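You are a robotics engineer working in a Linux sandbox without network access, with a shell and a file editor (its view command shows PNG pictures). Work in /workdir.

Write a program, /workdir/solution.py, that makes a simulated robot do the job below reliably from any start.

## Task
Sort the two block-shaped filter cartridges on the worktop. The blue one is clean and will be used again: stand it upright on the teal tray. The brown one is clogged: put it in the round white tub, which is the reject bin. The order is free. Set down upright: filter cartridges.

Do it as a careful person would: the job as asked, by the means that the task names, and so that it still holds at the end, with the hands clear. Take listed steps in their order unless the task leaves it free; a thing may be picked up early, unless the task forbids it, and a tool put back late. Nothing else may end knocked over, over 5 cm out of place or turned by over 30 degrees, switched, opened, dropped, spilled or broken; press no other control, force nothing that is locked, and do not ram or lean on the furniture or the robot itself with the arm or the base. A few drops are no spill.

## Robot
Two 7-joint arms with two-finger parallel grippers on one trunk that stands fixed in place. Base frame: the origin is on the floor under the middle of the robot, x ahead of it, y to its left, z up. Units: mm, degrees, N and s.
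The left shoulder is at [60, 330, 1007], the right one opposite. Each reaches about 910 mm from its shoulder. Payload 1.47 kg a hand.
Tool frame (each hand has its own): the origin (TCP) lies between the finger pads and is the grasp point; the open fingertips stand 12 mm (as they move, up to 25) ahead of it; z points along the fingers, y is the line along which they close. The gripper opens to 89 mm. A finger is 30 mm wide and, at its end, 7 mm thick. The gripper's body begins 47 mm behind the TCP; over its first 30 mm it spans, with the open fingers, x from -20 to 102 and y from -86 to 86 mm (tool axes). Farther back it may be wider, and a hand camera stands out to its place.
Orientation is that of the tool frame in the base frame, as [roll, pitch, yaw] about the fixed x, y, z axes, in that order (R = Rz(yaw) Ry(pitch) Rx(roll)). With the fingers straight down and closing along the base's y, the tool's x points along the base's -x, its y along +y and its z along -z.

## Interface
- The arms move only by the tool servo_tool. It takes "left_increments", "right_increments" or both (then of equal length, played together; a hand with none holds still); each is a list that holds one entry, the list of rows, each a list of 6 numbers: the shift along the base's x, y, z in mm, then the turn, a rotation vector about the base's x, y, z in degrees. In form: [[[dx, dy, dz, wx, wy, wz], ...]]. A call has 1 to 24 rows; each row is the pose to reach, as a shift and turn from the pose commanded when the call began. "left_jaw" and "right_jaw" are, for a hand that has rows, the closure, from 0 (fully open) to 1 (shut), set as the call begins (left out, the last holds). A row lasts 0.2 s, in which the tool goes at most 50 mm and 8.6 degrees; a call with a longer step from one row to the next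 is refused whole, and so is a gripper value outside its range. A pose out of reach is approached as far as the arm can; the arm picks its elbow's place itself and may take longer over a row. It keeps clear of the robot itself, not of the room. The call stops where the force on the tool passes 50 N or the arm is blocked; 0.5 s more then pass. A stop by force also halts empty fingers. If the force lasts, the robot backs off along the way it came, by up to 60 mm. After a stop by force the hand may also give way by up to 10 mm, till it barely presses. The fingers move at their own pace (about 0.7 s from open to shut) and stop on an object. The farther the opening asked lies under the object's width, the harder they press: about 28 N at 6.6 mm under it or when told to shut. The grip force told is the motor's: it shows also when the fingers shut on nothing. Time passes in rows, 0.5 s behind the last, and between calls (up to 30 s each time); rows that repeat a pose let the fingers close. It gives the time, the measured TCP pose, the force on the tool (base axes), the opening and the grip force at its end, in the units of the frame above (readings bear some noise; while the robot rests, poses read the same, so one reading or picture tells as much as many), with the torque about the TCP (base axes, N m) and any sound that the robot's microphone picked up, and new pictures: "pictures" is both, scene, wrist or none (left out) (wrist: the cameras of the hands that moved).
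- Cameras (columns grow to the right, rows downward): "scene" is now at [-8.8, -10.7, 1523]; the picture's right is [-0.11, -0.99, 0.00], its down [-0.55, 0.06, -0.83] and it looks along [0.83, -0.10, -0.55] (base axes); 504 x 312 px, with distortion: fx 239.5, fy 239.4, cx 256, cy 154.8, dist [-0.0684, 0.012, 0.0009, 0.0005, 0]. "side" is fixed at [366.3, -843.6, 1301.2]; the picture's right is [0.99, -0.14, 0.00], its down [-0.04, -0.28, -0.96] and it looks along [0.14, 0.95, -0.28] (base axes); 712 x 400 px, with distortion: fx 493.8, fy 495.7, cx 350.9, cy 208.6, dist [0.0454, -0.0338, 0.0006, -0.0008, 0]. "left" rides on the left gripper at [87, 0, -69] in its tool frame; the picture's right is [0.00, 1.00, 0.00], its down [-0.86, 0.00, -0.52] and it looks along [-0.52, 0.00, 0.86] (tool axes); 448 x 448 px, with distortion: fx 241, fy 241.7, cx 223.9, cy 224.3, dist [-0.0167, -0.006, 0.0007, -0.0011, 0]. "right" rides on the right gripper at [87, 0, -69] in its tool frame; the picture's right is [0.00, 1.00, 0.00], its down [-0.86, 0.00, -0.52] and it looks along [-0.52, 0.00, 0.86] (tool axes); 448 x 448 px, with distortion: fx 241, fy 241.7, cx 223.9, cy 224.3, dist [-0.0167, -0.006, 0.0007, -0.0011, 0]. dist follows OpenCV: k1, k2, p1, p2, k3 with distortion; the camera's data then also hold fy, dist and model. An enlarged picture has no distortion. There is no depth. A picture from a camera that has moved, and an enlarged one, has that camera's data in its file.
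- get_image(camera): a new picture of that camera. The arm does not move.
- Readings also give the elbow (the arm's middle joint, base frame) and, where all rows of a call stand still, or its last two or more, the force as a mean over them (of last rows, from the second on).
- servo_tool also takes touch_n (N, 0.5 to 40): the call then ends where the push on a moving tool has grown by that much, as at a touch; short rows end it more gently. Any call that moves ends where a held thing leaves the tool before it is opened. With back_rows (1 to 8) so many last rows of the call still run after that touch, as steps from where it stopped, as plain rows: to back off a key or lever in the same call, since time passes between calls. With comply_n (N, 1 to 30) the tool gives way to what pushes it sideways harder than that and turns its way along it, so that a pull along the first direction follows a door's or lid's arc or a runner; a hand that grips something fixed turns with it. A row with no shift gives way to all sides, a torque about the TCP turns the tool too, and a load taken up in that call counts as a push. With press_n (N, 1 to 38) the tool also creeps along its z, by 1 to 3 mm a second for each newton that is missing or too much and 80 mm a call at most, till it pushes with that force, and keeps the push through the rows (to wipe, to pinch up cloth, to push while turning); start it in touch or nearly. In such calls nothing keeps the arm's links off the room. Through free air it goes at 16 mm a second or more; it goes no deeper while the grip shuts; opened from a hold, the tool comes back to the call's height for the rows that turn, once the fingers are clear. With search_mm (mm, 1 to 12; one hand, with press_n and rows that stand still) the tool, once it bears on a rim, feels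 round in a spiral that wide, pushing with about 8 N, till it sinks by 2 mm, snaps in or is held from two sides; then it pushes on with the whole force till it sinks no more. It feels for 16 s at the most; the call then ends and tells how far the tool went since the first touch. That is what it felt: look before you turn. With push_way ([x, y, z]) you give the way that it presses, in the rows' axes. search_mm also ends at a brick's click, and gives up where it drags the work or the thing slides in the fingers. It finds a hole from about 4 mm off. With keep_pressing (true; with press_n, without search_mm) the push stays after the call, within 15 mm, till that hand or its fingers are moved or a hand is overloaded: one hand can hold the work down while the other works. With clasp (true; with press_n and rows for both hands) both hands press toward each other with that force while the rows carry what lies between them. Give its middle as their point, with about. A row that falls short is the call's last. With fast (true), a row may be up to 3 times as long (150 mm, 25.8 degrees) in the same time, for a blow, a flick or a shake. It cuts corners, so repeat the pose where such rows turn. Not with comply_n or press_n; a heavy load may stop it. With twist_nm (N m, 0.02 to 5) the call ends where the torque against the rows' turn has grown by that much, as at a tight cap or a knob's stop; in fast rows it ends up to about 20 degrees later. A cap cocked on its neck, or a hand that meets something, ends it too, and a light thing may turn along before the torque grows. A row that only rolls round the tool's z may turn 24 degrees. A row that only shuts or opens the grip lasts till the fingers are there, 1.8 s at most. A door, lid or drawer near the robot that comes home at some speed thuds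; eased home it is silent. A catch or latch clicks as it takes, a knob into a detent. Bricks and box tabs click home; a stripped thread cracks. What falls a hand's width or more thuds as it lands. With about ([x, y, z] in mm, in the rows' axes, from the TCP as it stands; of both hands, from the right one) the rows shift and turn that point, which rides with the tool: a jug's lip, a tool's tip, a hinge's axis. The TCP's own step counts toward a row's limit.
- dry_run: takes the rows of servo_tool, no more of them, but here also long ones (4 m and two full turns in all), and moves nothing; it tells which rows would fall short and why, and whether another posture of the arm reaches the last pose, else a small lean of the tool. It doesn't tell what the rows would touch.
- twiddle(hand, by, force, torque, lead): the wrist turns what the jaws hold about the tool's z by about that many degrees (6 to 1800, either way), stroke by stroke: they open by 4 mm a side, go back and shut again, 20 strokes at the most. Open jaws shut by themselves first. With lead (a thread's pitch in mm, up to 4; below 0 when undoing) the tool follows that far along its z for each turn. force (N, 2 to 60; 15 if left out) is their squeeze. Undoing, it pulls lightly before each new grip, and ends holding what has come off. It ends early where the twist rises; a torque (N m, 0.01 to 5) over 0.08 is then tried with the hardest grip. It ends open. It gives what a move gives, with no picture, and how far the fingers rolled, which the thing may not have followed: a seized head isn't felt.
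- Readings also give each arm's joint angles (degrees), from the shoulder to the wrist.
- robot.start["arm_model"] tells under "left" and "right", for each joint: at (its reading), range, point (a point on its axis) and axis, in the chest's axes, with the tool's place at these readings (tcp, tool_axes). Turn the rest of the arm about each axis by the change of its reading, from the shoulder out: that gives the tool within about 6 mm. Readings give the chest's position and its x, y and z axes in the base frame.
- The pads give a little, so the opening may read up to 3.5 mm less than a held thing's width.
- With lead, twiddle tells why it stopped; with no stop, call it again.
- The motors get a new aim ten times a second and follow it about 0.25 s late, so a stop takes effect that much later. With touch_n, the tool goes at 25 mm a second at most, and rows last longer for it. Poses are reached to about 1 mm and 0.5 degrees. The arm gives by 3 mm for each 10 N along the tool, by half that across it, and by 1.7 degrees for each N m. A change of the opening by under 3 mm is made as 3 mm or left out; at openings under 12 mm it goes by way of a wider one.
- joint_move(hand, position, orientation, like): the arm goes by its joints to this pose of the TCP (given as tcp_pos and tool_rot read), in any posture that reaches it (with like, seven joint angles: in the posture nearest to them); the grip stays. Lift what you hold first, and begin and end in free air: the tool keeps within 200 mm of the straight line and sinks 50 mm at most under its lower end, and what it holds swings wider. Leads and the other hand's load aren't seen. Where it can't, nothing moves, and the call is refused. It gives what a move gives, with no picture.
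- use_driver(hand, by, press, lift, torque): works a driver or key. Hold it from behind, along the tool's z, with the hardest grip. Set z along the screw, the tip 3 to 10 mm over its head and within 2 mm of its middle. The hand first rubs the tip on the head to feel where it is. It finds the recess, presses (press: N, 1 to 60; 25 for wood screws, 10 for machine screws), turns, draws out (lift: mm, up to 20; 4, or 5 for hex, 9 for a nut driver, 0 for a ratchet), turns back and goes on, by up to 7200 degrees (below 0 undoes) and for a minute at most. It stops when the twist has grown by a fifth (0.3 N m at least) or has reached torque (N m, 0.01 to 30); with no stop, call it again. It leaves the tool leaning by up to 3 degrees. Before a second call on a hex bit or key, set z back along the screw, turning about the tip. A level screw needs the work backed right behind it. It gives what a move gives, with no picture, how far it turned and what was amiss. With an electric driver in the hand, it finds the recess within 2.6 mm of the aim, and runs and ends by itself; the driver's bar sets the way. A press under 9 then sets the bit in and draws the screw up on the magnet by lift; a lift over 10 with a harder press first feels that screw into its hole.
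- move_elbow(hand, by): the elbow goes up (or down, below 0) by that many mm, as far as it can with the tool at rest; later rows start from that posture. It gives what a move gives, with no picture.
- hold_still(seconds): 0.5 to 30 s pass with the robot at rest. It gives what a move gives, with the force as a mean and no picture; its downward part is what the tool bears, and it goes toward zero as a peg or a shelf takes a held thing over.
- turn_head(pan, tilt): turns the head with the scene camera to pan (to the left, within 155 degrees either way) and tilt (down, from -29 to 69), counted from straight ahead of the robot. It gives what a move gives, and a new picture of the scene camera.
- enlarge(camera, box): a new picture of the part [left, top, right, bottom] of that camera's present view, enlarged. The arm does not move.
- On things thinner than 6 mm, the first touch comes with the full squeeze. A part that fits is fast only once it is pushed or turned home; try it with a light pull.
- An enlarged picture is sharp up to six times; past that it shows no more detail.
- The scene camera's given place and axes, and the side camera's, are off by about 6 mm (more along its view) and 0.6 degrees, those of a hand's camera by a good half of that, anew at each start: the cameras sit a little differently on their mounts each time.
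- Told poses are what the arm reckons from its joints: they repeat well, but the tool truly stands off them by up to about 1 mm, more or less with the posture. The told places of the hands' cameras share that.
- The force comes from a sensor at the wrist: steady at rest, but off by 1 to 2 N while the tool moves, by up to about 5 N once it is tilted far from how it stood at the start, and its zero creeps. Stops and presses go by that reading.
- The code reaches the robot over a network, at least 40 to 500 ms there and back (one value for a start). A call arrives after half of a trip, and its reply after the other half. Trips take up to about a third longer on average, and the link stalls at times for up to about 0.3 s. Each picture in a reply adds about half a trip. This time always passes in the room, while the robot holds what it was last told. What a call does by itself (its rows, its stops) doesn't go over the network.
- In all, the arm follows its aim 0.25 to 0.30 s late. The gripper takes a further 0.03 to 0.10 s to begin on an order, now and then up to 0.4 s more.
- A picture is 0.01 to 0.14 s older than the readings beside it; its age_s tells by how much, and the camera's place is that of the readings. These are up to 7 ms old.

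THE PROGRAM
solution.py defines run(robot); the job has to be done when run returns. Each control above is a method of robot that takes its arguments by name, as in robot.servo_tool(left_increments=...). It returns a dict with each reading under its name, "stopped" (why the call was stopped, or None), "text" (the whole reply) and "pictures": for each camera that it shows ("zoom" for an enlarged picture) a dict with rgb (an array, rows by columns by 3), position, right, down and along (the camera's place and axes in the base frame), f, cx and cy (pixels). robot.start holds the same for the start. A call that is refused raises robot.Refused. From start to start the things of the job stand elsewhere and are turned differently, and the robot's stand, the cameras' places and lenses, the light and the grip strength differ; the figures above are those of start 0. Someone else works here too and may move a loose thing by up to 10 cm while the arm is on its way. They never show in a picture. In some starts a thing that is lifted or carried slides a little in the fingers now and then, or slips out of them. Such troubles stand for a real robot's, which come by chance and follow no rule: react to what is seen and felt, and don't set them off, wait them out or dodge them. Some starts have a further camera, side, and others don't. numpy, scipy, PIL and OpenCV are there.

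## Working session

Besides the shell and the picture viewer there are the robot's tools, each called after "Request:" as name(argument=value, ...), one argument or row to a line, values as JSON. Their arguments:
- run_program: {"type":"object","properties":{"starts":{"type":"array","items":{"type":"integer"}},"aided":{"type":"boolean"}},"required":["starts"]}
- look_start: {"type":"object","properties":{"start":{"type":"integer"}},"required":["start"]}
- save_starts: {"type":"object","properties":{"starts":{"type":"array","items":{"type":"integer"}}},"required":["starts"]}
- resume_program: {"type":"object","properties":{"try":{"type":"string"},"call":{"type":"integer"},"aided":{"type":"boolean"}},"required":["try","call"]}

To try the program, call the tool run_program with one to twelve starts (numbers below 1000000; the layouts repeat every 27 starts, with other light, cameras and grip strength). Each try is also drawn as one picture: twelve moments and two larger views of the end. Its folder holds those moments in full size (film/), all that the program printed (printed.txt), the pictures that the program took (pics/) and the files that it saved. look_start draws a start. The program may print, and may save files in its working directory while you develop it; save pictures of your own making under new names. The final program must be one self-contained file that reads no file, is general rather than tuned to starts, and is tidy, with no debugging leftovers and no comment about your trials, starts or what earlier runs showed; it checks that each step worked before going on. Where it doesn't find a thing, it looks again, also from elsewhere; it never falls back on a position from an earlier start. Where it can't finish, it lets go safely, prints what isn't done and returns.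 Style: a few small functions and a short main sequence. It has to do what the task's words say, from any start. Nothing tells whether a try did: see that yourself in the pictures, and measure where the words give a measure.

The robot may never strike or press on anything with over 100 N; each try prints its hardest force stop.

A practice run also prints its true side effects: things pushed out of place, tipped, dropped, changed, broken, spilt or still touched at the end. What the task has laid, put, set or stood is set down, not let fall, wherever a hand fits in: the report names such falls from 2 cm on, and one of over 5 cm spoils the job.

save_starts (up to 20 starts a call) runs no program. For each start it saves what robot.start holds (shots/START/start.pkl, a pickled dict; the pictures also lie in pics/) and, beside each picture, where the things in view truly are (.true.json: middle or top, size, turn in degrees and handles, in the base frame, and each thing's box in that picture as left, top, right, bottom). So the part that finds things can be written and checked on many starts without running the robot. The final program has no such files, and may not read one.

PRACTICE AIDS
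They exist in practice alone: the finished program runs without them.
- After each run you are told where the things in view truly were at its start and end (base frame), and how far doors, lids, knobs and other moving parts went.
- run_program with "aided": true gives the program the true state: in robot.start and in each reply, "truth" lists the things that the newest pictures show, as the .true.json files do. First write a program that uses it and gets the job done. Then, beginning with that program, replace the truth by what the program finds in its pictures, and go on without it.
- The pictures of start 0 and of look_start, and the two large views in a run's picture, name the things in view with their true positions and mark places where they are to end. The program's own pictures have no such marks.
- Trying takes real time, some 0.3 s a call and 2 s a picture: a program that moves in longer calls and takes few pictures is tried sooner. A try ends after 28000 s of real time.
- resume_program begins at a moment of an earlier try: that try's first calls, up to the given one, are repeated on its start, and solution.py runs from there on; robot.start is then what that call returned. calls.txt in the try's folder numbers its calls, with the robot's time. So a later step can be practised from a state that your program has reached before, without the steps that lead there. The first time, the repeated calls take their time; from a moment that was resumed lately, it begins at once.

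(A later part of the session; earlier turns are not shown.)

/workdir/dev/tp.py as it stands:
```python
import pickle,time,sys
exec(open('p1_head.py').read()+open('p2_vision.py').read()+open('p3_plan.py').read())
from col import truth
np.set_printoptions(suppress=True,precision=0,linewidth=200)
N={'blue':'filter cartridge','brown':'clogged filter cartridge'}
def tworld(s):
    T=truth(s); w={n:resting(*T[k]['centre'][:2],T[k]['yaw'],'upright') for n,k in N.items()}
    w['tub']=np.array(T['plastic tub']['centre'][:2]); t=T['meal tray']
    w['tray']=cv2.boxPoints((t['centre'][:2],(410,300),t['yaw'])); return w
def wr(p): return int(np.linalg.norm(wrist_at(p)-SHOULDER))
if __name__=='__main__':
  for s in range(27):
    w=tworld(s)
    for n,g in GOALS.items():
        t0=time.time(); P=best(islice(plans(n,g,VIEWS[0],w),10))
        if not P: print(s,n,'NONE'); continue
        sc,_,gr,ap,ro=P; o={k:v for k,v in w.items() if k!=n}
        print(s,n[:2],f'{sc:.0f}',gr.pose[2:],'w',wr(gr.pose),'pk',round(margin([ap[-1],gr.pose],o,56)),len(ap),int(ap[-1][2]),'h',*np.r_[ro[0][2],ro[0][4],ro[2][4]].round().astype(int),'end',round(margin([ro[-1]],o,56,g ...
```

```bash
cd /workdir/dev; cat p3_plan.py
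```

```text
# ---------------------------------------------------------------- planning

def level(heading):
    return np.array([np.cos(np.radians(heading)), np.sin(np.radians(heading)), 0 * heading]).T


def bearing(point):
    """Heading from the shoulder to a point."""
    return np.degrees(np.arctan2(point[1] - SHOULDER[1], point[0] - SHOULDER[0]))


def nearest_turn(angle, to):
    return to + (angle - to + 180) % 360 - 180


def tool_axes(pose):
    ahead, tilt = level(pose[..., 3]), np.radians(pose[..., 4:])
    x = ahead * np.cos(tilt) + UP * np.sin(tilt)
    z = ahead * np.sin(tilt) - UP * np.cos(tilt)
    return np.stack([x, np.cross(z, x), z], -1)


def wrist_at(pose):
    fingers = tool_axes(pose)[..., 2]
    flange = pose[..., :3] - 247 * fingers - SHOULDER
    outward = flange - fingers * np.sum(flange * fingers, -1, keepdims=True)
    return SHOULDER + flange - 76 * outward / np.linalg.norm(outward, axis=-1, keepdims=True)


def moved(pose, up=0., back=0., tilt=0.):
    return pose + np.r_[UP * up - level(pose[3]) * back, 0, tilt]


def drawn_up(pose, height):
    """The pose from which the hand comes down on this one, drawn back a little as it leans."""
    return moved(pose, up=height - pose[2], back=.006 * pose[4] * (height - pose[2]))


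def interpolate(route, step):
    """Poses along a route, at most a step apart; a degree counts as 6 mm."""
    poses = [route[0]]
    for a, b in zip(route, route[1:]):
        length = max(np.linalg.norm((b - a)[:3]), 6 * np.linalg.norm((b - a)[3:]))
        poses.extend(np.linspace(a, b, int(length / step) + 2)[1:])
    return np.array(poses)


def hand_spheres(opening):
    """Fingers, knuckles, body, the box under it, camera and flange as rows of x, y, z, radius."""
    half, tip = opening / 2, 26 - 14 * (opening / FULL_OPENING) ** 2
    side = [(x, half + 6, tip - back, 8) for x in (-8, 8) for back in (7, 25, 43)]
    side += [(0, 25 + .87 * half, -23 - .65 * half, 13), (0, 42 + .73 * half, -30 - .9 * half, 14),
             (0, 26, -73, 28), (0, 22, -105, 33), (0, 15, -135, 38), (-46, 8, -95, 14), (-46, 8, -112, 14)]
    middle = [(88, 0, -84, 22), (0, 0, -180, 42), (0, 0, -225, 42), (0, 0, -262, 42)]
    return np.vstack([side, np.multiply(side, [1, -1, 1, 1]), middle])


def furniture_gap(points):
    """Distance to the worktop, wall cupboards and appliances, drawn large enough for any stand."""
    x, y, z = np.moveaxis(points, -1, 0)
    cupboards = np.max([1355 - z, -70 - y, np.min([572 - x, .7 * (1010 - x - y), 730 - y], 0)], 0)
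    coffee_maker = np.max([z - 1175, 540 - y, x - 260], 0)
    toaster = np.max([z - 1115, 550 - y, .7 * (1215 - x - y)], 0)
    return np.min([z - WORKTOP + 10, cupboards, coffee_maker, toaster], 0)


def things_gap(points, world):
    """Distance to the tub's wall and to the cartridges."""
    gap = np.full(points.shape[:-1], np.inf)
    if "tub" in world:
        wall = np.interp(points[..., 2], [WORKTOP, RIM], [TUB_FOOT, TUB_OUTER]) - 5
        beside = np.abs(np.linalg.norm(points[..., :2] - world["tub"], axis=-1) - wall) - 5
        gap = np.hypot(np.maximum(beside, 0), np.maximum(points[..., 2] - RIM, 0))
    for cartridge in (world[name] for name in GOALS if name in world):
        outside = np.abs((points - cartridge.centre) @ cartridge.axes) - CARTRIDGE / 2
        gap = np.minimum(gap, np.linalg.norm(np.maximum(outside, 0), axis=-1))
    return gap


def margin(route, world, opening, held=None, grace=0):
    """The least room that a route leaves to obstacles and to the ends of the arm's reach.

    Over so many centimetres of grace the held cartridge may brush what it rested against.
    """
    poses = interpolate(route, 10)
    axes, spheres, wrist = tool_axes(poses).swapaxes(1, 2), hand_spheres(opening), wrist_at(poses)
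    points = np.concatenate([poses[:, None, :3] + spheres[:, :3] @ axes, wrist[:, None]], 1)
    gaps = np.minimum(furniture_gap(points), things_gap(points, world)) - np.r_[spheres[:, 3], 55]
    stretch = np.linalg.norm(wrist - SHOULDER, axis=1)
    room = min(gaps.min(), (WRIST_REACH + 3 - stretch.max()) / 1.5, (stretch.min() - 190) / 6, AMPLE)
    if held is not None:
        load = poses[:, None, :3] + (held.centre + SURFACE @ held.axes.T) @ axes
        gaps = things_gap(load - 12 * UP, world)  # it may slide down on the way
        gaps[:grace] = np.maximum(gaps[:grace], TIGHT + 1)
        room = min(room, gaps.min())
    return room


def best(options):
    return max(options, key=lambda option: option[0], default=None)


def clearest(routes, world, opening):
    """The margin of the clearest route for the empty hand, and that route; earlier ones are preferred."""
    rooms = [margin(route, world, opening) for route in routes]
    index = np.argmax(rooms - np.arange(len(rooms)))
    return rooms[index], routes[index]


def free_route(start, goal, world, opening):
    low, high = (start, goal) if start[2] < goal[2] else (goal, start)
    bends = [np.r_[high[:2], low[2:]], np.r_[high[:2], low[2], high[3:]], np.r_[high[:3], low[3:]]]
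    detours = [[]] + [[bend] for bend in bends] + [[np.r_[VIEWS[1][:2], low[2:]], VIEWS[1]]]
    return clearest([[start, *detour, goal] for detour in detours], world, opening)


def way_out(start, world, opening):
    """A route up off a cartridge, in the plane of the fingers, till the hand is over everything on the worktop."""
    routes = [[start, moved(start, HOVER - start[2], back, lean)] for lean in (0, 10, 20, 30) for back in (0, 20, 50)]
    return clearest(routes, world, opening)[1]


def lookouts(world):
    """Poses from which the hand camera sees the worktop, and one from which it sees into the tub."""
    yield from VIEWS[:2]
    if "tub" in world:
        yield moved(np.r_[world["tub"], HOVER + 20, bearing(world["tub"]), 55], back=75)
    yield from VIEWS[2:]


def grasps(name, cartridge):
    """Grasps near the cartridge's top, or near the end that is to become its top."""
    upright = cartridge.rest == "upright"
    along, top = cartridge.axes[:, 0 if upright else 2], 2 * cartridge.centre[2] - WORKTOP
    for flip, (tilt, offset, depth) in product((0, 180), UPRIGHT_GRIPS if upright else LYING_GRIPS):
        heading = nearest_turn(np.degrees(np.arctan2(along[1], along[0])) + flip, bearing(cartridge.centre))
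        point = np.r_[cartridge.centre[:2], max(top - depth, WORKTOP + 26)] - level(heading) * offset
        pose = np.r_[point, heading, tilt]
        axes = tool_axes(pose)
        held = Cartridge(axes.T @ (cartridge.centre - point), axes.T @ cartridge.axes, cartridge.rest)
        if abs(heading - bearing(point)) < 160:
            yield Grasp(name, pose, FULL_OPENING if cartridge.rest == "flat" else READY_OPENING, held)


def awkwardness(grasp):
    offset, _, depth = np.abs(tool_axes(np.r_[0, 0, 0, 0, grasp.pose[4]]) @ grasp.held.centre)
    return abs(grasp.pose[3] - bearing(grasp.pose)) / 20 + abs(grasp.pose[4] - 33) / 5 + offset / 4 + depth / 2


def resting_pose(held, rest, spot, heading):
    """The hand's pose in which the held cartridge rests on the spot."""
    vertical = np.abs(RESTS[rest][2])
    x, _, z = held.axes @ vertical
    tilt = (np.degrees(np.arctan2(x, -z)) + 90) % 180 - 90
    pose = np.r_[spot + UP * (vertical @ CARTRIDGE) / 2, heading, tilt]
    pose[:3] -= tool_axes(pose) @ held.centre
    return pose


def spots(goal, start, world):
    """Where a cartridge may be stood, as point, heading and the cost of that choice."""
    if goal == "tub":
        heading = bearing(world["tub"])
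        return [(np.r_[world["tub"], FLOOR] + level(heading) * ahead, heading, 0) for ahead in range(0, 41, 5)]
    if goal == "tray":
        middle = world["tray"].mean(0)
        points = [middle + shift for shift in product(range(-90, 91, 30), repeat=2)]
        return [(np.r_[p, FLOOR], bearing(p), np.linalg.norm(p - middle) / 8)
                for p in points if depth_in(world["tray"], p) > 100]
    points = [p for p in np.array(list(product((465., 515., 565.), range(80, 481, 80))))
              if depth_in(world["tray"], p) < -75 and np.linalg.norm(p - world["tub"]) > 200]
    return [(np.r_[p, WORKTOP], bearing(p) + turn, abs(turn) / 45 + np.linalg.norm(p - start[:2]) / 100)
            for p in points for turn in range(-135, 136, 45)]


def bends(start, before, goal):
    """Where a carry turns, each with its cost: it rises at once, or stays low till it nears the tub."""
    for lean, back in product({0, before[4] - start[4]}, (0, 50)):
        yield moved(start, max(before[2] - start[2], 0), back, lean), (abs(lean) + back) / 15
    if goal == "tub" and start[2] < HOVER:
        yield np.r_[before[:2], start[2] + 8, before[3], start[4]], 0


def deliveries(grasp, start, goal, world):
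    """Ways to set the held cartridge down at the goal, as score and route; low carries are preferred.

    A route has four poses: its bend, before the goal, over it, and resting on it.
    """
    rest = grasp.held.rest if goal == "aside" else "upright"
    ends = [(resting_pose(grasp.held, rest, spot, heading), cost) for spot, heading, cost in spots(goal, start, world)]
    ends = [(margin([end, moved(end, up=25)], world, grasp.opening, grasp.held), cost, end) for end, cost in ends]
    for room, cost, end in sorted(ends, key=lambda e: e[1] - e[0])[:3]:
        far = goal == "tub" and np.linalg.norm((end - start)[:2]) > 170
        heights = (165, 185, 205) if far else (45, 135, 165, 185)
        standoffs = [(130, False), (220, False), (200, True), (250, True)] if far else [(0, False)]
        for height, lean, (standoff, plumb) in product(heights, (0, 15, 30, 40), standoffs):
            over = moved(end, up=height, tilt=lean)
            before = moved(over, back=standoff, tilt=-lean * plumb)
            last = margin([before, over, end], world, grasp.opening, grasp.held)
            for bend, detour in bends(start, before, goal) if last > TIGHT else ():
                grace = 6 if bend[2] > start[2] + 60 else 0
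                way = min(last, margin([start, bend, before], world, grasp.opening, grasp.held, grace))
                aloft = height / 40 + np.linalg.norm((over - bend)[:2]) / 10 if goal == "tub" else height / 2
                if way > TIGHT:
                    yield 2 * room + way - cost - detour - aloft - (before - end)[4] / 4, [bend, before, over, end]


def without(name, world):
    return {key: thing for key, thing in world.items() if key != name}


def plans(name, goal, start, world):
    """Ways to bring a cartridge to the goal, beginning with the roomiest grasps."""
    others, options = without(name, world), []
    for grasp in grasps(name, world[name]):
        hovers = [[drawn_up(moved(grasp.pose, tilt=lean), HOVER), poised(grasp), grasp.pose] for lean in (0, 12, 25)]
        room, (hover, _, _) = clearest(hovers, others, grasp.opening)
        if room > TIGHT:
            change = np.abs(hover - start) @ [.01, .01, 0, .03, .03]
            options.append((2 * room - awkwardness(grasp) - change, grasp, hover))
    for score, grasp, hover in sorted(options, key=lambda option: -option[0]):
        way, approach = free_route(start, hover, world, grasp.opening)
        delivery = best(deliveries(grasp, lifted(grasp), goal, others)) if way > 0 else None
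        if delivery:
            yield Plan(score + delivery[0], goal, grasp, approach, delivery[1])


def poised(grasp):
    return drawn_up(grasp.pose, min(grasp.pose[2] + 70, NEAR))


def lifted(grasp):
    return drawn_up(grasp.pose, grasp.pose[2] + 35)


def handiness(point, world):
    """How well the hand could get at a cartridge that lay there."""
    room = min(things_gap(np.r_[point[:2], WORKTOP + 50], world), abs(depth_in(world["tray"], point)) + 80, 150)
    return room - np.linalg.norm(point[:2] - [520, np.clip(point[1], 150, 350)]) / 3


def drags(name, start, world):
    """Ways to draw a cartridge to a handier place under the shut fingertips, as score and route."""
    others, top = without(name, world), world[name].centre * [1, 1, 2] - WORKTOP * UP
    gain, shift = best((handiness(top + shift, others) - handiness(top, others), np.r_[shift, 0, 0])
                       for length in (10, 20, 35, 50, 70) for shift in level(np.arange(0., 360, 20)) * length)
    for turn, tilt in product(range(-120, 121, 30), (20, 30, 45)) if gain > 4 else ():
        pose = np.r_[top, bearing(top) + turn, tilt]
        pose[:3] += 15 * np.sin(np.radians(tilt)) * UP - 26 * tool_axes(pose)[:, 2]
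        hover = drawn_up(pose, HOVER)
        way, approach = free_route(start, hover, world, 0)
        room = min(way, margin([hover, pose, pose + shift, hover + shift], others, 0))
        if room > TIGHT:
            yield gain + room - abs(turn) / 20 - abs(tilt - 30) / 5, [*approach, pose, pose + shift]
```

```bash
cd /workdir/dev; cat p4_act.py; cat build.sh; cat harness.py; cat stress.py; cat ed.py
```

```text
# ---------------------------------------------------------------- acting

class Arm:
    """The left arm, with its latest reading and what it holds."""

    def __init__(self, robot):
        self.robot, self.reading = robot, robot.start
        self.grasp = None
        self.camera_shift = 0.  # how far its camera sits beside its told place
        self.held_bias = np.zeros(3)  # by how much that camera misjudges the held cartridge

    @property
    def axes(self):
        return Rotation.from_euler("xyz", self.reading["left_tool_rot"], degrees=True).as_matrix()

    @property
    def pose(self):
        x, y, z = self.axes.T
        j1, _, j3, _, j5, j6, j7 = self.reading["left_joint angles"]
        heading = nearest_turn(np.degrees(np.arctan2(y[0], -y[1])), j7 + j5 * np.cos(np.radians(j6)) - j3 - j1)
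        return np.r_[self.reading["left_tcp_pos"], heading, np.degrees(np.arctan2(x[2], -z[2]))]

    @property
    def opening(self):
        return self.reading["left_opening"]

    def is_at(self, pose):
        return np.abs(self.pose - pose).max() < 6

    def picture(self, camera):
        """The camera's picture with its data; it is taken once for each reading."""
        pictures = self.reading.setdefault("pictures", {})
        if camera not in pictures:
            pictures[camera] = dict(self.robot.get_image(camera=camera)["pictures"][camera])
            if camera == "left":
                pictures[camera]["position"] = pictures[camera]["position"] + self.axes[:, 1] * self.camera_shift
        return pictures[camera]

    def rows(self, poses):
        turns = Rotation.from_matrix(tool_axes(poses) @ self.axes.T).as_rotvec(degrees=True)
        return [np.hstack([poses[:, :3] - self.reading["left_tcp_pos"], turns]).tolist()]

    def reaches(self, route):
        poses = interpolate([self.pose, *route], 400)[1:25]
        return "fall short" not in self.robot.dry_run(left_increments=self.rows(poses))["text"]

    def keep_elbow_up(self):
        """A sinking elbow swings out sideways, where the appliances are."""
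        leftward = level(bearing(wrist_at(self.pose)) + 90)
        if not -100 < (self.reading["left_elbow"] - SHOULDER) @ leftward < 60:
            self.reading = self.robot.move_elbow(hand="left", by=150)

    def follow(self, route, speed=FREE, **options):
        """Moves along a route in short stretches and returns why it was stopped, if it was."""
        poses, count = interpolate([self.pose, *route], speed)[1:], min(int(150 / speed), 24)
        for first in range(0, len(poses), count):
            self.keep_elbow_up()
            self.reading = self.robot.servo_tool(left_increments=self.rows(poses[first:first + count]), **options)
            if self.reading["stopped"]:
                break
        return self.reading["stopped"]

    def go(self, route, speed=FREE, **options):
        stopped = self.follow(route, speed, **options)
        if not self.is_at(route[-1]):
            raise Trouble(stopped or "the hand fell short of its aim")

    def set_jaws(self, opening):
        self.reading = self.robot.servo_tool(left_increments=[[[0.] * 6] * 4], left_jaw=1 - opening / FULL_OPENING)

    def release(self):
        self.set_jaws(self.grasp.opening)
        self.grasp = None


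def clear_the_view(robot):
    shift = RIGHT_PARKED - robot.start["right_tcp_pos"]
    robot.servo_tool(right_increments=[[[*(shift * part), 0, 0, 0] for part in np.linspace(0, 1, 17)[1:]]])
    robot.turn_head(pan=8, tilt=40)


def look(arm, world, names, cameras=("left", "scene")):
    """Updates the world with the named things and returns the names of those that don't show clearly."""
    for camera in cameras:
        found = {name: find(arm.picture(camera), name) for name in names}
        if camera == "scene" and found.get("tub") is not None and np.linalg.norm(found["tub"] - world.get("tub", 0)) < 25:
            found["tub"] = world["tub"]  # it hasn't moved, and the hand camera tells its place better
        world.update({name: thing for name, thing in found.items() if thing is not None})
        names = [name for name in names if found[name] is None]
    return names


def withdraw(arm, world):
    if arm.pose[2] < HOVER - 6:
        arm.go(way_out(arm.pose, world, arm.opening), LOADED)


def survey(arm, world):
    """Looks from one place after another till everything is found."""
    withdraw(arm, world)
    missing = in_the_open(world)
    for view in lookouts(world):
        room, route = free_route(arm.pose, view, world, arm.opening)
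        if room >= min(margin([arm.pose], world, arm.opening), TIGHT):
            arm.go(route)
        missing = look(arm, world, missing)
        if not missing:
            return
    for name in missing:
        world.pop(name, None)
    if {"tub", "tray"} & set(missing):
        raise Trouble(f"can't find the {' or the '.join(missing)}")


def choose(arm, world, names):
    """The best plan for one of the cartridges; failing a direct one, to stand it up or to lay it aside first."""
    for stopover in (None, "worktop", "aside"):
        options = [plan for name in names if name in world
                   for plan in islice(plans(name, stopover or GOALS[name], arm.pose, world), 10)]
        for plan in sorted(options, key=lambda option: -option.score):
            if arm.reaches([*plan.approach, plan.grasp.pose, *plan.delivery]):
                return plan
    return None


def close_in(arm, world, plan):
    """Brings the open hand right over a cartridge, going after it if it was moved; returns goal and grasp."""
    name = plan.grasp.name
    for _ in range(4):
        arm.go(plan.approach, left_jaw=1 - plan.grasp.opening / FULL_OPENING)
        plan = None if name in look(arm, world, [name, "tub"]) else choose(arm, world, [name])
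        if plan is None:
            raise Trouble(f"the {name} cartridge isn't as it was seen")
        if np.abs(plan.approach[-1] - arm.pose).max() < 25:
            break
    arm.go([*plan.approach, poised(plan.grasp)], 2 * GENTLE, touch_n=10, left_jaw=1 - plan.grasp.opening / FULL_OPENING)
    missing = look(arm, world, [name], ["left"])
    shift, grasp = best((-np.linalg.norm(g.pose - plan.grasp.pose), g) for g in grasps(name, world[name]))
    if missing or -shift > 15 or grasp.held.rest != plan.grasp.held.rest:
        raise Trouble(f"the {name} cartridge isn't under the hand")
    return plan.goal, grasp


def sight_load(arm):
    return find_held(arm.picture("left"), arm.grasp, arm.pose[:3], arm.axes)


def straddle(arm, pose):
    """Lowers the open fingers; if one lands on the cartridge, they try again a little to the side."""
    above = drawn_up(pose, arm.pose[2] - 8)
    for shift in np.outer((0, 4, -4), np.r_[tool_axes(pose)[:, 1], 0, 0]):
        arm.follow([above + shift, pose + shift], GENTLE, touch_n=6)
        if arm.is_at(pose + shift):
            return
        above = drawn_up(pose, arm.pose[2] + 12)
        arm.go([above + shift], GENTLE)
    raise Trouble("something is in the way of the fingers")


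def grip(arm, world, grasp):
    """Shuts the fingers on the cartridge and notes how the camera sees it there."""
    straddle(arm, grasp.pose)
    arm.set_jaws(0)
    arm.grasp = grasp
    if abs(arm.opening - np.abs(grasp.held.axes[1]) @ CARTRIDGE) > 5:
        arm.release()
        raise Trouble(f"the fingers missed the {grasp.name} cartridge")
    del world[grasp.name]
    world["placed"].discard(grasp.name)
    seen = sight_load(arm)
    arm.held_bias = np.zeros(3) if seen is None else (seen - grasp.held.centre) * [1, 0, 1]
    arm.camera_shift -= 0 if seen is None else seen[1]


def holds_well(arm):
    """Updates where the cartridge sits in the hand, and tells whether enough of it is between the fingers."""
    if arm.opening < 20:
        raise Trouble(f"the {arm.grasp.name} cartridge slipped out of the fingers")
    seen = sight_load(arm)
    if seen is not None:
        arm.grasp = arm.grasp._replace(held=arm.grasp.held._replace(centre=(seen - arm.held_bias) * [1, 0, 1]))
    held = arm.grasp.held
    return np.all(np.abs(held.centre @ held.axes) < CARTRIDGE / 2 + 3)


def touch_down(arm, end):
    """Lowers the held cartridge till it is borne, at about the given pose, and opens the fingers."""
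    if not arm.follow([moved(end, up=-20)], CREEP, touch_n=4):
        raise Trouble("nothing bears the cartridge")
    arm.release()


def pick(arm, world, plan):
    """Takes up the plan's cartridge and returns where it is to go."""
    goal, grasp = close_in(arm, world, plan)
    grip(arm, world, grasp)
    arm.go([lifted(grasp)], 2 * GENTLE)
    if not holds_well(arm):
        touch_down(arm, grasp.pose)
        raise Trouble(f"the {grasp.name} cartridge slid in the fingers and was set down for a new grip")
    return goal


def route_to(goal, arm, world):
    delivery = best(deliveries(arm.grasp, arm.pose, goal, world))
    if delivery is None:
        raise Trouble(f"there is no clear way to the {goal}")
    return delivery[1]


def put(arm, world, goal):
    """Carries the held cartridge over in stages, checking grip and goal after each, and stands it there."""
    name = arm.grasp.name
    for stage in (1, 2, 3):
        arm.go(route_to(goal, arm, world)[:stage], LOADED)
        if not holds_well(arm) and goal == "tub":
            raise Trouble(f"the {name} cartridge has slid too far to be lowered into the tub")
        if goal in world:
            look(arm, world, [goal])
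    *way, end = route_to(goal, arm, world)
    arm.go(way, LOADED)
    arm.go([way[-1] + (end - way[-1]) * (1 - 25 / (way[-1] - end)[2]), moved(end, up=24)], GENTLE, touch_n=8)
    touch_down(arm, end)
    if goal == GOALS[name]:
        world["placed"].add(name)
    withdraw(arm, world)
    look(arm, world, [name], ["left"])


def choose_drag(arm, world):
    drag = best(drag for name in unsorted(world) if name in world for drag in drags(name, arm.pose, world))
    if drag is None:
        raise Stuck("there is no cartridge in sight that the hand can get at")
    return drag[1]


def drag_clear(arm, world):
    """Draws a cartridge that the fingers can't get round into the open."""
    arm.go(choose_drag(arm, world)[:-2], left_jaw=1 - READY_OPENING / FULL_OPENING)
    look(arm, world, [*unsorted(world), "tub"], ["left"])
    *approach, pose, end = choose_drag(arm, world)
    arm.go([*approach, drawn_up(pose, pose[2] + 25)], 2 * GENTLE, touch_n=10, left_jaw=1)
    if not arm.follow([pose, moved(pose, up=-15)], CREEP, touch_n=4):
        raise Trouble("the cartridge isn't under the fingertips")
    arm.follow([arm.pose + end - pose], GENTLE, press_n=6, push_way=[0, 0, -1])


def let_go(arm, world):
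    """Sets down whatever is still held and takes the hand up out of the way."""
    if arm.grasp and arm.opening > 20:
        try:
            put(arm, world, "worktop")
        except Trouble:
            if arm.grasp:
                arm.follow([moved(arm.pose, up=WORKTOP + 25 - arm.pose[2])], GENTLE, touch_n=5)
                arm.release()
    arm.grasp = None
    arm.follow(way_out(arm.pose, world, arm.opening) if arm.pose[2] < HOVER - 6 else [], LOADED)


def take_a_step(arm, world):
    plan = choose(arm, world, unsorted(world))
    if plan:
        put(arm, world, pick(arm, world, plan))
    else:
        drag_clear(arm, world)


def run(robot):
    arm, world, stuck = Arm(robot), {"placed": set()}, 0
    clear_the_view(robot)
    for _ in range(ROUNDS):
        try:
            survey(arm, world)
            if not unsorted(world) or stuck == 3:
                break
            take_a_step(arm, world)
        except (Trouble, robot.Refused) as trouble:
            print(f"Starting over: {trouble}.")
            stuck += isinstance(trouble, Stuck)
            let_go(arm, world)
    for name in unsorted(world):
        print(f"Not done: the {name} cartridge wasn't seen standing upright at its place, the {GOALS[name]}.")
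cd /workdir/dev; cat p1_head.py p2_vision.py p3_plan.py p4_act.py > clean.py
if [ "$1" = clean ]; then cp clean.py ../solution.py; else cat clean.py harness.py $1 > ../solution.py; fi


# ================= development harness =================
import pickle as _pk, time as _tm
np.set_printoptions(suppress=True, precision=1, linewidth=200)
_N = {"filter cartridge": "blue", "clogged filter cartridge": "brown", "meal tray": "tray", "plastic tub": "tub"}
_T, _LOG = {}, []
import builtins as _b
def print(*a, **k):
    with open("trace.txt", "a") as f: _b.print(*a, file=f)
class _Proxy:
    def __init__(s, r): s._r = r; s.o = 88; s.start = r.start; s.Refused = r.Refused; s._truth(r.start)
    def _truth(s, r):
        for t in r.get("truth") or []:
            n = _N.get(t["name"])
            if n:
                k = (t["centre"], t["yaw"], t["tilt"])
                if n in _T and (np.linalg.norm(np.subtract(_T[n][0], k[0])) > 2 or _T[n][2] != k[2]) and not (n in GOALS and 25 < s.o < 40): print("      TRUTH", n, k)
                _T[n] = k
    def __getattr__(s, m):
        def f(**kw):
            r = getattr(s._r, m)(**kw)
            if m == "dry_run":
                if "short" in r["text"]: print("   dry:", r["text"][:230])
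            elif m not in ("get_image", "turn_head", "enlarge") and "right_increments" not in kw:
                snd = [l for l in r["text"].splitlines() if "sound" in l]
                print(f"  {r['t']:.1f} {m[:5]}", np.round(r["left_tcp_pos"]).astype(int), "J", np.round(r["left_joint angles"]).astype(int), "E", np.round(r["left_elbow"]).astype(int), "F", r["left_ft_force"], "T", r["left_ft_torque"], "o", r["left_opening"], r["left_gripper_force"], r["stopped"] or "", *snd)
            s.o = r.get('left_opening', s.o); s._truth(r)
            if r.get("pictures") and m != "dry_run": _LOG.append(dict(r, call=m, known=dict(_T), now=[_N.get(t["name"]) for t in r.get("truth") or []]))
            return r
        return f
_look = look
def look(arm, world, names, *a, **k):
    missing = _look(arm, world, names, *a, **k)
    o = "   look " + " ".join(f"[{n} MISSING]" for n in missing)
    for n in names:
        if n in missing: continue
        t = _T.get(n)
        if n == "tub": o += f" tub {(world[n] - (t[0][:2] if t else 0)).round()}"
        elif n == "tray": o += f" tray {(np.array(cv2.minAreaRect(world[n])[0]) - (t[0][:2] if t else 0)).round()}"
        else:
            b = world[n]; yaw = np.degrees(np.arctan2(b.axes[0, 1], -b.axes[1, 1]))
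            o += f" {n} {b.rest} {(b.centre - (t[0] if t else 0)).round()} {(yaw - (t[1] if t else 0) + 90) % 180 - 90:.0f}"
    print(o)
    return missing
_hw = holds_well
def holds_well(arm):
    old = arm.grasp.held.centre; ok = _hw(arm); h = arm.grasp.held; t = _T.get(arm.grasp.name)
    print("   hold", ok, h.centre @ h.axes, "same" if h.centre is old else "", "err", (arm.pose[:3] + arm.axes @ h.centre - t[0]).round() if t else "", f"cam {arm.camera_shift:.1f}")
    return ok
_ch = choose
def choose(arm, world, names):
    t0 = _tm.process_time(); p = _ch(arm, world, names)
    if p is None: print("   plan NONE", names); return p
    print(f"   plan {p.grasp.name}->{p.goal} {p.score:.0f}", p.grasp.pose.round(), len(p.approach), p.delivery[0].round(), p.delivery[2].round(), f"{_tm.process_time() - t0:.1f}s")
    return p
_run = run
def run(robot):
    try: _run(_Proxy(robot))
    finally: _pk.dump(_LOG, open("log.pkl", "wb"))

# ---- stress: let one cartridge fall on purpose, once, from high up
_follow = Arm.follow
_state = {"done": False, "rng": None}
def _f(self, route, speed=FREE, **o):
    if _state["rng"] is None: _state["rng"] = np.random.default_rng(int(self.robot.start["pictures"]["scene"]["rgb"].sum()))
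    rng = _state["rng"]
    if self.grasp and self.grasp.name == "brown" and not _state["done"] and route and route[-1][2] > 1100 and rng.random() < .8:
        P = interpolate([self.pose, *route], 10); P = P[P[:, 2] > 1080]
        p = P[rng.integers(len(P))]; _follow(self, [p], speed); _state["done"] = True
        self.robot.servo_tool(left_increments=[[[0.] * 6] * 3], left_jaw=.5)
        self.reading = self.robot.servo_tool(left_increments=[[[0.] * 6] * 6], left_jaw=1)
        print("DROPPED at", p.round()); raise Trouble("test drop")
    return _follow(self, route, speed, **o)
Arm.follow = _f
def sub(f,a,b):
    s=open(f).read(); assert s.count(a)==1,(f,a,s.count(a)); open(f,'w').write(s.replace(a,b))
```

```bash
cd /workdir/dev; cat sm.sh tr.sh; cat cov.py; cat tl.py; cat d1.py; ls; ls ../runs | tail -20; nproc
```

```text
for r in /workdir/runs/$1_*; do echo "$(basename $r): $(grep -E '^[A-Z]' $r/trace.txt | sed 's/Starting over: //;s/stopped in row [0-9]* (left hand): //' | cut -c1-60 | uniq -c | sed 's/  */ /' | tr '\n' '|')"; done
# compact trace: only notable lines (all with a 2nd argument)
f=/workdir/runs/$1/trace.txt
if [ -n "$2" ]; then sed -n "$2p" $f; else grep -nE "^[A-Za-z]|look|hold|plan|TRUTH|dry|stopped" $f; fi | sed -e 's/ T \[[^]]*\]//' -e 's/; the commanded.*//' -e 's/ F \[[^]]*\]//' -e 's/  */ /g' -e 's/\([0-9]\)\.\([] ]\)/\1\2/g' -e 's/upright/up/g' | cut -c1-200
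exec(open('tp.py').read().split("if __name__")[0])
from multiprocessing import Pool
def sample(i):
    rng=np.random.default_rng(i); s=i%27; w=tworld(s); n=['blue','brown'][(i//27)%2]
    goal=w['tub'] if n=='brown' else w['tray'].mean(0); a=w[n].centre[:2]
    while True:
        p=a+(goal-a)*rng.random()**1.5+rng.normal(0,90 if n=='brown' else 60,2)
        rest=rng.choice(['flat','on edge'],p=[.65,.35]); c=resting(*p,rng.uniform(0,180),rest)
        o={k:v for k,v in w.items() if k!=n}
        if n=='brown': del o['blue']
        P=c.centre+np.array(list(product((-.5,0,.5),repeat=3)))*CARTRIDGE@c.axes.T
        if things_gap(P,o).min()>.5 and np.linalg.norm(p-w['tub'])>110 and 370<p[0]<880 and -330<p[1]<600 and p.sum()<1200: break
    o[n]=c; o['placed']=set(); return s,n,o
def after(P):
    e=P.delivery[-1]; a=tool_axes(e); h=P.grasp.held; c=e[:3]+a@h.centre; ax=a@h.axes
    rest=h.rest if P.goal=='aside' else 'upright'; v=ax[:,0 if rest=='upright' else 2]
    r=resting(c[0],c[1],0,rest); v0=r.axes[:,0 if rest=='upright' else 2]
    return resting(c[0],c[1],np.degrees(np.arctan2(v[1],v[0])-np.arctan2(v0[1],v0[0])),rest)
def job(i):
    s,n,w=sample(i); c0=w[n]; seq=''
    for step in range(6):
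        for g in (GOALS[n],'worktop','aside'):
            P=best(islice(plans(n,g,VIEWS[0],w),4))
            if P: break
        if not P and n=='blue' and 'brown' in w: del w['brown']; continue
        if not P:
            D=best(drags(n,VIEWS[0],w)) if 'drags' in globals() else None
            if D: w[n]=w[n]._replace(centre=w[n].centre+(D[1][-1]-D[1][-2])[:3]); seq+='d'; continue
            seq+='X'; break
        seq+=g[0]
        if g==GOALS[n]: break
        w[n]=after(P)
    return i,n,str(c0.rest),seq,c0.centre[:2].round().tolist(),round(np.linalg.norm(c0.centre[:2]-w['tub'])),round(np.linalg.norm(c0.centre[:2]-SHOULDER[:2]))
if __name__=='__main__':
    from collections import Counter
    R=Pool().map(job,range(216))
    for n in GOALS: print(n,Counter(r[3] for r in R if r[1]==n))
    print(*[r for r in R if not r[3].endswith('t') and r[3]!='X'],sep='\n')
exec(open('tp.py').read().split("if __name__")[0])
o=''
for s in range(27):
    t0=time.time(); w=tworld(s); P={n:best(islice(plans(n,g,VIEWS[0],w),10)) for n,g in GOALS.items()}
    first=max(P,key=lambda n:P[n].score)
    if first=='brown': del w['brown']; P['blue']=best(islice(plans('blue','tray',VIEWS[0],w),10))
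    else: del w['blue']; P['brown']=best(islice(plans('brown','tub',VIEWS[0],w),10))
    d=P['brown'].delivery
    o+=f"{s}:{first[:2]} {P['blue'].delivery[0][2]:.0f} b{d[0][2]:.0f} L{(d[1]-d[3])[4]:.0f} {np.linalg.norm((d[0]-P['brown'].grasp.pose)[:2]):.0f}+{np.linalg.norm((d[2]-d[0])[:2]):.0f} m{margin(d,without('brown',tworld(s)) if first=='brown' else without('brown',w),56,P['brown'].grasp.held):.0f}| "
print(o)
exec(open('tp.py').read().split("if __name__")[0])
def parts(route,o,op=88):
    P=interpolate(route,8); a=tool_axes(P).swapaxes(1,2); sp=hand_spheres(op); W=wrist_at(P)
    pts=np.concatenate([P[:,None,:3]+sp[:,:3]@a,W[:,None]],1); r=np.r_[sp[:,3],55]
    f=furniture_gap(pts)-r; st=np.linalg.norm(W-SHOULDER,axis=1); t=things_gap(pts,o)-r
    i,j=np.unravel_index(f.argmin(),f.shape)
    return f"F{f.min():.0f}({j},{pts[i,j].round()}) T{t.min():.0f} R{st.min():.0f}-{st.max():.0f}"
if __name__=='__main__':
  for s,p in ((1,[477,222,1095,-58,-60]),(12,[464,330,1095,89,-60]),(12,[449,487,1095,-25,-45])):
    w=tworld(s); del w['blue'],w['brown']; p=np.array(p,float); print(parts([p],w), free_route(p,VIEWS[0],w,88)[0])
    g=VIEWS[0]
    for d in ([],[np.r_[g[:2],p[2:]]],[np.r_[g[:2],p[2],g[3:]]],[np.r_[g[:3],p[3:]]]): print('   ',parts([p,*d,g],w))
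a.png
b.png
base.py
bench.py
build.sh
clean.py
col.py
cov.py
d1.py
d2.py
d3.py
ed.py
geo.py
harness.py
held.py
hs.py
m0.png
m1.png
m2.png
mk.py
mont.py
mv.py
old
p1_head.py
p2_vision.py
p3_plan.py
p4_act.py
probe1.py
sheet.py
show.py
sm.sh
stand.py
stress.py
summ.py
tdrag.py
tg.py
th.py
thue.py
tl.py
tm.py
tn.py
top.py
tp.py
tr.sh
tt.py
tubr.py
tv.py
tw.py
011_start18
011_start19
011_start9
012_start20
012_start21
012_start23
012_start26
012_start27
012_start30
012_start32
012_start39
013_start32
014_start1
014_start23
014_start39
014_start40
014_start43
014_start45
014_start48
014_start52
2
```

```bash
cd /workdir/dev; sh sm.sh 014 | cut -c1-220 | awk '!s[$0]++' | head -90
```

```text
014_start1:  1 DROPPED at [ 504.  409. 1136.   10.   14.]| 1 test drop.| 1 the held thing left the tool; the commanded pose is now the | 21 can't find the tub or the brown.| 1 Not done: the blue cartridge wasn't seen sta
014_start23:  1 DROPPED at [ 491.  336. 1136.    1.   25.]| 1 test drop.|
014_start39:  1 DROPPED at [ 465.  252. 1156.  -11.   15.]| 1 test drop.| 1 the brown cartridge isn't under the hand.| 3 there is no cartridge in sight that the hand can get at.| 1 Not done: the brown cartridge wasn't se
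014_start40:  1 DROPPED at [ 585.  293. 1156.   -4.   33.]| 1 test drop.| 1 the blue cartridge slid in the fingers and was set down for | 1 the brown cartridge slid in the fingers and was set down for|
014_start43:  1 DROPPED at [ 622.  246. 1112.   -8.   49.]| 1 test drop.|
014_start45:  1 DROPPED at [ 511.  229. 1137.  -13.   15.]| 1 test drop.| 2 the brown cartridge slid in the fingers and was set down for| 1 the held thing left the tool; the commanded pose is now the |
014_start48:  1 DROPPED at [ 597.  206. 1129.  -13.   52.]| 1 test drop.| 1 the brown cartridge has slid too far to be lowered into the | 1 the brown cartridge slid in the fingers and was set down for|
014_start52:  1 DROPPED at [ 635.  230. 1090.  -10.   43.]| 1 test drop.|
```

```bash
cd /workdir/dev; cat tp.py; sh tr.sh 014_start1 | head -70; echo; sh tr.sh 014_start39 | head -70
```

```text
import pickle,time,sys
exec(open('p1_head.py').read()+open('p2_vision.py').read()+open('p3_plan.py').read())
from col import truth
np.set_printoptions(suppress=True,precision=0,linewidth=200)
N={'blue':'filter cartridge','brown':'clogged filter cartridge'}
def tworld(s):
    T=truth(s); w={n:resting(*T[k]['centre'][:2],T[k]['yaw'],'upright') for n,k in N.items()}
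    w['tub']=np.array(T['plastic tub']['centre'][:2]); t=T['meal tray']
    w['tray']=cv2.boxPoints((t['centre'][:2],(410,300),t['yaw'])); return w
def wr(p): return int(np.linalg.norm(wrist_at(p)-SHOULDER))
if __name__=='__main__':
  for s in range(27):
    w=tworld(s)
    for n,g in GOALS.items():
        t0=time.time(); P=best(islice(plans(n,g,VIEWS[0],w),10))
        if not P: print(s,n,'NONE'); continue
        sc,_,gr,ap,ro=P; o={k:v for k,v in w.items() if k!=n}
        print(s,n[:2],f'{sc:.0f}',gr.pose[2:],'w',wr(gr.pose),'pk',round(margin([ap[-1],gr.pose],o,56)),len(ap),int(ap[-1][2]),'h',*np.r_[ro[0][2],ro[0][4],ro[2][4]].round().astype(int),'end',round(margin([ro[-1]],o,56,gr.held)),'way',round(margin(ro,o,56,gr.held)),wr(ro[-1]),f'{time.time()-t0:.1f}s')
14: look tub [-6 4] tray [12 10] blue up [-4 3 0] 0 brown up [-5 5 0] -1
15: plan brown->tub 62 [499 311 987 -40 15] 2 [ 503 410 1030 10 15] [ 700 445 1156 10 55] 3.0s
19: look brown up [0 4 0] -0 tub [-6 4]
20: plan brown->tub 65 [504 309 987 -39 15] 2 [ 503 410 1030 10 15] [ 700 445 1156 10 55] 1.7s
22: look brown up [1 3 0] -0
26: hold True [ -3.6 -0 -27.4] err [-1 2 -0] cam 3.6
29: hold True [ -3.7 -0 -25.5] err [-1 -0 1] cam 3.6
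30: look [tub MISSING]
33: TRUTH brown ([392.0, 353.0, 952.0], 108.0, 90)
35:DROPPED at [ 504 409 1136 10 14]
36:Starting over: test drop.
39: look tub [-6 0] tray [12 10] blue up [-4 -1 0] 0 brown on edge [-4 1 0] -90
40: plan blue->tray 78 [467 471 987 57 25] 2 [ 464 467 1036 57 25] [ 667 -14 1036 -30 25] 1.6s
45: look blue up [-1 -1 0] 0 tub [-6 0]
46: plan blue->tray 83 [470 471 987 57 25] 2 [ 467 466 1036 57 25] [ 667 -14 1036 -30 25] 1.2s
48: look blue up [-1 -1 0] 0
52: hold True [ 7.2 -0 -26.6] err [-0 -1 1] cam 4.2
54: hold True [ 7 -0 -26.6] err [-1 -1 -0] cam 4.2
55: look tray [12 11]
56: 86.8 servo [ 504 379 1036] J [-30 -23 27 134 -7 48 42] E [ 9 274 1295] o 0.0 22.7 stopped in row 5 (left hand): the held thing left the tool
57: TRUTH blue ([508.0, 430.0, 928.0], 37.0, 89)
58:Starting over: stopped in row 5 (left hand): the held thing left the tool
60: TRUTH blue ([508.0, 431.0, 927.0], 37.0, 90)
63: look tub [-6 0] tray [12 11] blue flat [-4 0 0] -37 brown on edge [-4 1 0] 90
64: plan blue->tray 17 [495 442 936 126 -20] 2 [ 493 446 1024 126 -20] [ 665 -12 1024 -29 70] 0.9s
71: look blue flat [ 1 -1 0] -37 tub [-2 -2]
72: dry: left hand would fall short: row 7, 8, 9, 10 (row 7: joint 2, 7 at its end (1 is at the shoulder); short by 11.0 mm and 46.0 degrees; another posture of the arm reaches the last pose)
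73: plan blue->worktop 20 [502 439 936 -53 30] 2 [ 498 444 1017 -53 30] [ 521 313 1017 -46 -45] 0.6s
82: look blue flat [-2 1 0] -37 tub [-4 0]
83: plan blue->worktop 33 [487 458 936 -53 30] 2 [ 483 463 1037 -53 30] [ 515 311 1037 -91 -60] 0.6s
85: look blue flat [-1 0 0] -37
89: TRUTH blue ([504.0, 434.0, 961.0], 37.0, 90)
90: hold True [ -0 -9.2 -31.9] err [-1 2 0] cam 2.8
92: TRUTH blue ([504.0, 433.0, 1023.0], 37.0, 94)
93: hold True [ -0 -17.1 -33.2] err [-1 2 -4] cam 2.8
95: TRUTH blue ([504.0, 403.0, 1015.0], 29.0, 113)
97: TRUTH blue ([504.0, 373.0, 1004.0], 20.0, 138)
99: TRUTH blue ([505.0, 347.0, 999.0], 10.0, 161)
101: TRUTH blue ([513.0, 322.0, 1002.0], 0.0, 177)
103: TRUTH blue ([515.0, 319.0, 1003.0], -1.0, 173)
104: hold False [ -0 -20.2 -33.5] err [-0 6 2] cam 2.8
106: TRUTH blue ([486.0, 267.0, 1003.0], 20.0, 173)
108: TRUTH blue ([467.0, 236.0, 1003.0], 32.0, 173)
109: hold False [ -0 -21.4 -33.6] err [-3 5 2] cam 2.8
112: TRUTH blue ([468.0, 235.0, 978.0], 32.0, 175)
113: 150.8 servo [ 477 222 1001] J [ 29 34 2 75 -29 125 -31] E [ 241 228 1220] o 84.0 27.5 stopped in row 11 (left hand): the force on the tool changed by as much as was asked
114: TRUTH blue ([469.0, 235.0, 961.0], 32.0, 175)
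117: look [blue MISSING]
118: look [tub MISSING] [brown MISSING] tray [12 10] blue up [ 1 9 -1] 1
119: look [tub MISSING] [brown MISSING]
120: look [tub MISSING] [brown MISSING]
121: look [tub MISSING] [brown MISSING]
122: look [tub MISSING] [brown MISSING]
123: look [tub MISSING] [brown MISSING]
124: look [tub MISSING] [brown MISSING]
125:Starting over: can't find the tub or the brown.
126: look [tub MISSING] [brown MISSING] tray [12 10] blue up [ 1 9 -1] 1
127: look [tub MISSING] [brown MISSING]
128: look [tub MISSING] [brown MISSING]
129: look [tub MISSING] [brown MISSING]
130: look [tub MISSING] [brown MISSING]
131: look [tub MISSING] [brown MISSING]
132:Starting over: can't find the tub or the brown.
133: look [tub MISSING] [brown MISSING] tray [12 10] blue up [ 1 9 -1] 1
134: look [tub MISSING] [brown MISSING]
135: look [tub MISSING] [brown MISSING]
136: look [tub MISSING] [brown MISSING]
137: look [tub MISSING] [brown MISSING]
138: look [tub MISSING] [brown MISSING]
139:Starting over: can't find the tub or the brown.

13: look tub [ 1 -1] tray [ 6 -9] blue up [ 0 -1 0] 0 brown up [-2 -6 0] -1
14: plan brown->tub 67 [394 86 987 -25 15] 2 [ 465 252 1030 -11 15] [ 661 214 1176 -11 55] 3.3s
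19: look [tub MISSING] brown up [-0 3 0] -3
20: plan brown->tub 71 [396 95 987 -27 15] 2 [ 465 252 1030 -11 15] [ 661 214 1176 -11 55] 2.0s
22: look brown up [ 1 -0 0] 0
26: hold True [ 4.3 0 -26.6] err [ 1 -2 1] cam 0.4
29: hold True [ 4.3 0 -25.4] err [ 1 -1 2] cam 0.4
30: look tub [ 1 -1]
33: TRUTH brown ([467.0, 196.0, 935.0], -20.0, 80)
35: TRUTH brown ([468.0, 199.0, 927.0], -20.0, 90)
36:DROPPED at [ 465 252 1156 -11 15]
37:Starting over: test drop.
40: look tub [ 1 -1] tray [ 6 -10] blue up [ 1 -1 0] -0 brown flat [ 1 -3 0] 20
41: plan blue->tray 49 [459 348 987 -18 15] 2 [ 456 349 1036 -18 15] [ 468 -236 1036 -54 15] 2.4s
44: look blue up [ 1 -1 0] 0 tub [ 1 -1]
45: plan blue->tray 51 [459 348 987 -18 15] 2 [ 456 349 1036 -18 15] [ 468 -236 1036 -54 15] 1.4s
47: look blue up [ 1 -1 0] 0
51: hold True [ 4.1 0 -27.7] err [ 1 -0 -0] cam 0.6
53: hold True [ 4.6 0 -27.3] err [ 1 -1 -0] cam 0.6
54: look tray [ 6 -9]
60: hold True [ 4.5 0 -27.4] err [ 1 -2 -0] cam 0.6
61: look tray [-35 -7]
63: hold True [ 4.5 0 -27.9] err [ 2 -2 -0] cam 0.6
64: look tray [-42 -5]
67: 104.1 servo [ 479 -230 993] J [ 31 39 35 68 -25 64 12] E [ 231 191 1207] o 34.0 27.7 stopped in row 14 (left hand): the force on the tool changed by as much as was asked
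70: look blue up [-0 -2 -5] 1
76: look tub [ 1 -1] tray [ 6 -10] blue up [ 7 -13 -5] -2 brown flat [ 1 -3 0] 20
77: plan brown->worktop 65 [458 166 936 71 30] 2 [ 456 160 1037 71 30] [ 465 329 1037 89 -60] 2.6s
84: look brown flat [-1 -1 0] 20 tub [-3 -1]
85: plan brown->worktop 70 [456 167 936 70 30] 2 [ 454 161 1037 70 30] [ 465 329 1037 89 -60] 2.6s
87: look brown flat [-1 -1 0] 20
91: TRUTH brown ([466.0, 194.0, 962.0], -20.0, 90)
92: hold True [ 0 -9.3 32.7] err [-1 -1 -0] cam 1.0
94: TRUTH brown ([466.0, 195.0, 1028.0], -20.0, 90)
95: hold True [ 0 -8.2 32.1] err [-1 -1 -0] cam 1.0
97: TRUTH brown ([465.0, 225.0, 1018.0], -16.0, 71)
99: TRUTH brown ([464.0, 261.0, 1007.0], -11.0, 47)
101: TRUTH brown ([463.0, 290.0, 1003.0], -6.0, 24)
103: TRUTH brown ([465.0, 319.0, 1003.0], -2.0, 0)
104: hold True [ 0 -9.8 31.9] err [-0 -1 2] cam 1.0
106: TRUTH brown ([466.0, 321.0, 1004.0], -2.0, 0)
107: hold True [ 0 -9.8 31.9] same err [-0 -1 2] cam 1.0
110: TRUTH brown ([465.0, 321.0, 982.0], -1.0, 0)
111: 166.9 servo [466 330 994] J [-26 5 -2 120 49 94 45] E [ 128 365 1295] o 84.0 27.7 stopped in row 13 (left hand): the force on the tool changed by as much as was asked
112: TRUTH brown ([466.0, 321.0, 960.0], -2.0, 1)
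114: TRUTH brown ([466.0, 321.0, 960.0], -2.0, 0)
116: look [brown MISSING]
117: look tub [-3 -1] tray [ 6 -10] blue up [ 1 -49 -5] -4 brown up [-3 -4 0] 1
118: plan NONE ['brown']
123: look [tub MISSING] brown up [-0 -0 0] 1
129: 202.5 servo [ 457 320 1038] J [ 9 -32 -7 141 -5 51 4] E [ -46 354 1284] o 0.0 22.1 stopped in row 16 (left hand): the force on the tool changed by as much as was asked
131: TRUTH brown ([475.0, 354.0, 927.0], 2.0, 90)
136: look tub [ 1 -3] tray [ 6 -10] blue up [ 7 -12 -5] -3 brown flat [ 1 -3 0] -2
137: plan brown->worktop 67 [475 373 936 -88 45] 3 [ 475 382 1027 -88 45] [ 473 476 1027 -25 -45] 3.0s
147: look brown flat [-0 -3 0] -2 tub [-3 -3]
148: plan brown->worktop 71 [474 373 936 -88 45] 2 [ 473 383 1027 -88 45] [ 473 476 1027 -25 -45] 2.4s
150: TRUTH brown ([545.0, 370.0, 927.0], 3.0, 90)
151: look brown flat [-1 -2 0] -3
152:Starting over: the brown cartridge isn't under the hand.
162: look tub [ 1 -3] tray [ 6 -10] blue up [ 7 -13 -5] -2 brown flat [ 0 -2 0] -3
163: plan brown->worktop 66 [544 390 936 -87 45] 3 [ 544 399 1027 -87 45] [ 523 476 1027 -27 -45] 0.9s
170: look brown flat [-0 -1 0] -3 tub [-1 -1]
171: plan brown->worktop 70 [544 390 936 -87 45] 2 [ 543 400 1027 -87 45] [ 523 476 1027 -27 -45] 0.8s
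173: look brown flat [-0 -2 0] -3
177: TRUTH brown ([544.0, 380.0, 962.0], 3.0, 90)
178: hold True [ -0 -9.8 -22.9] err [-0 -3 -1] cam 4.2
180: TRUTH brown ([544.0, 380.0, 1019.0], 3.0, 90)
181: hold True [ -0 -5.7 -21.6] err [-0 -2 3] cam 4.2
183: TRUTH brown ([543.0, 398.0, 1013.0], 15.0, 74)
185: TRUTH brown ([539.0, 421.0, 1008.0], 28.0, 53)
```

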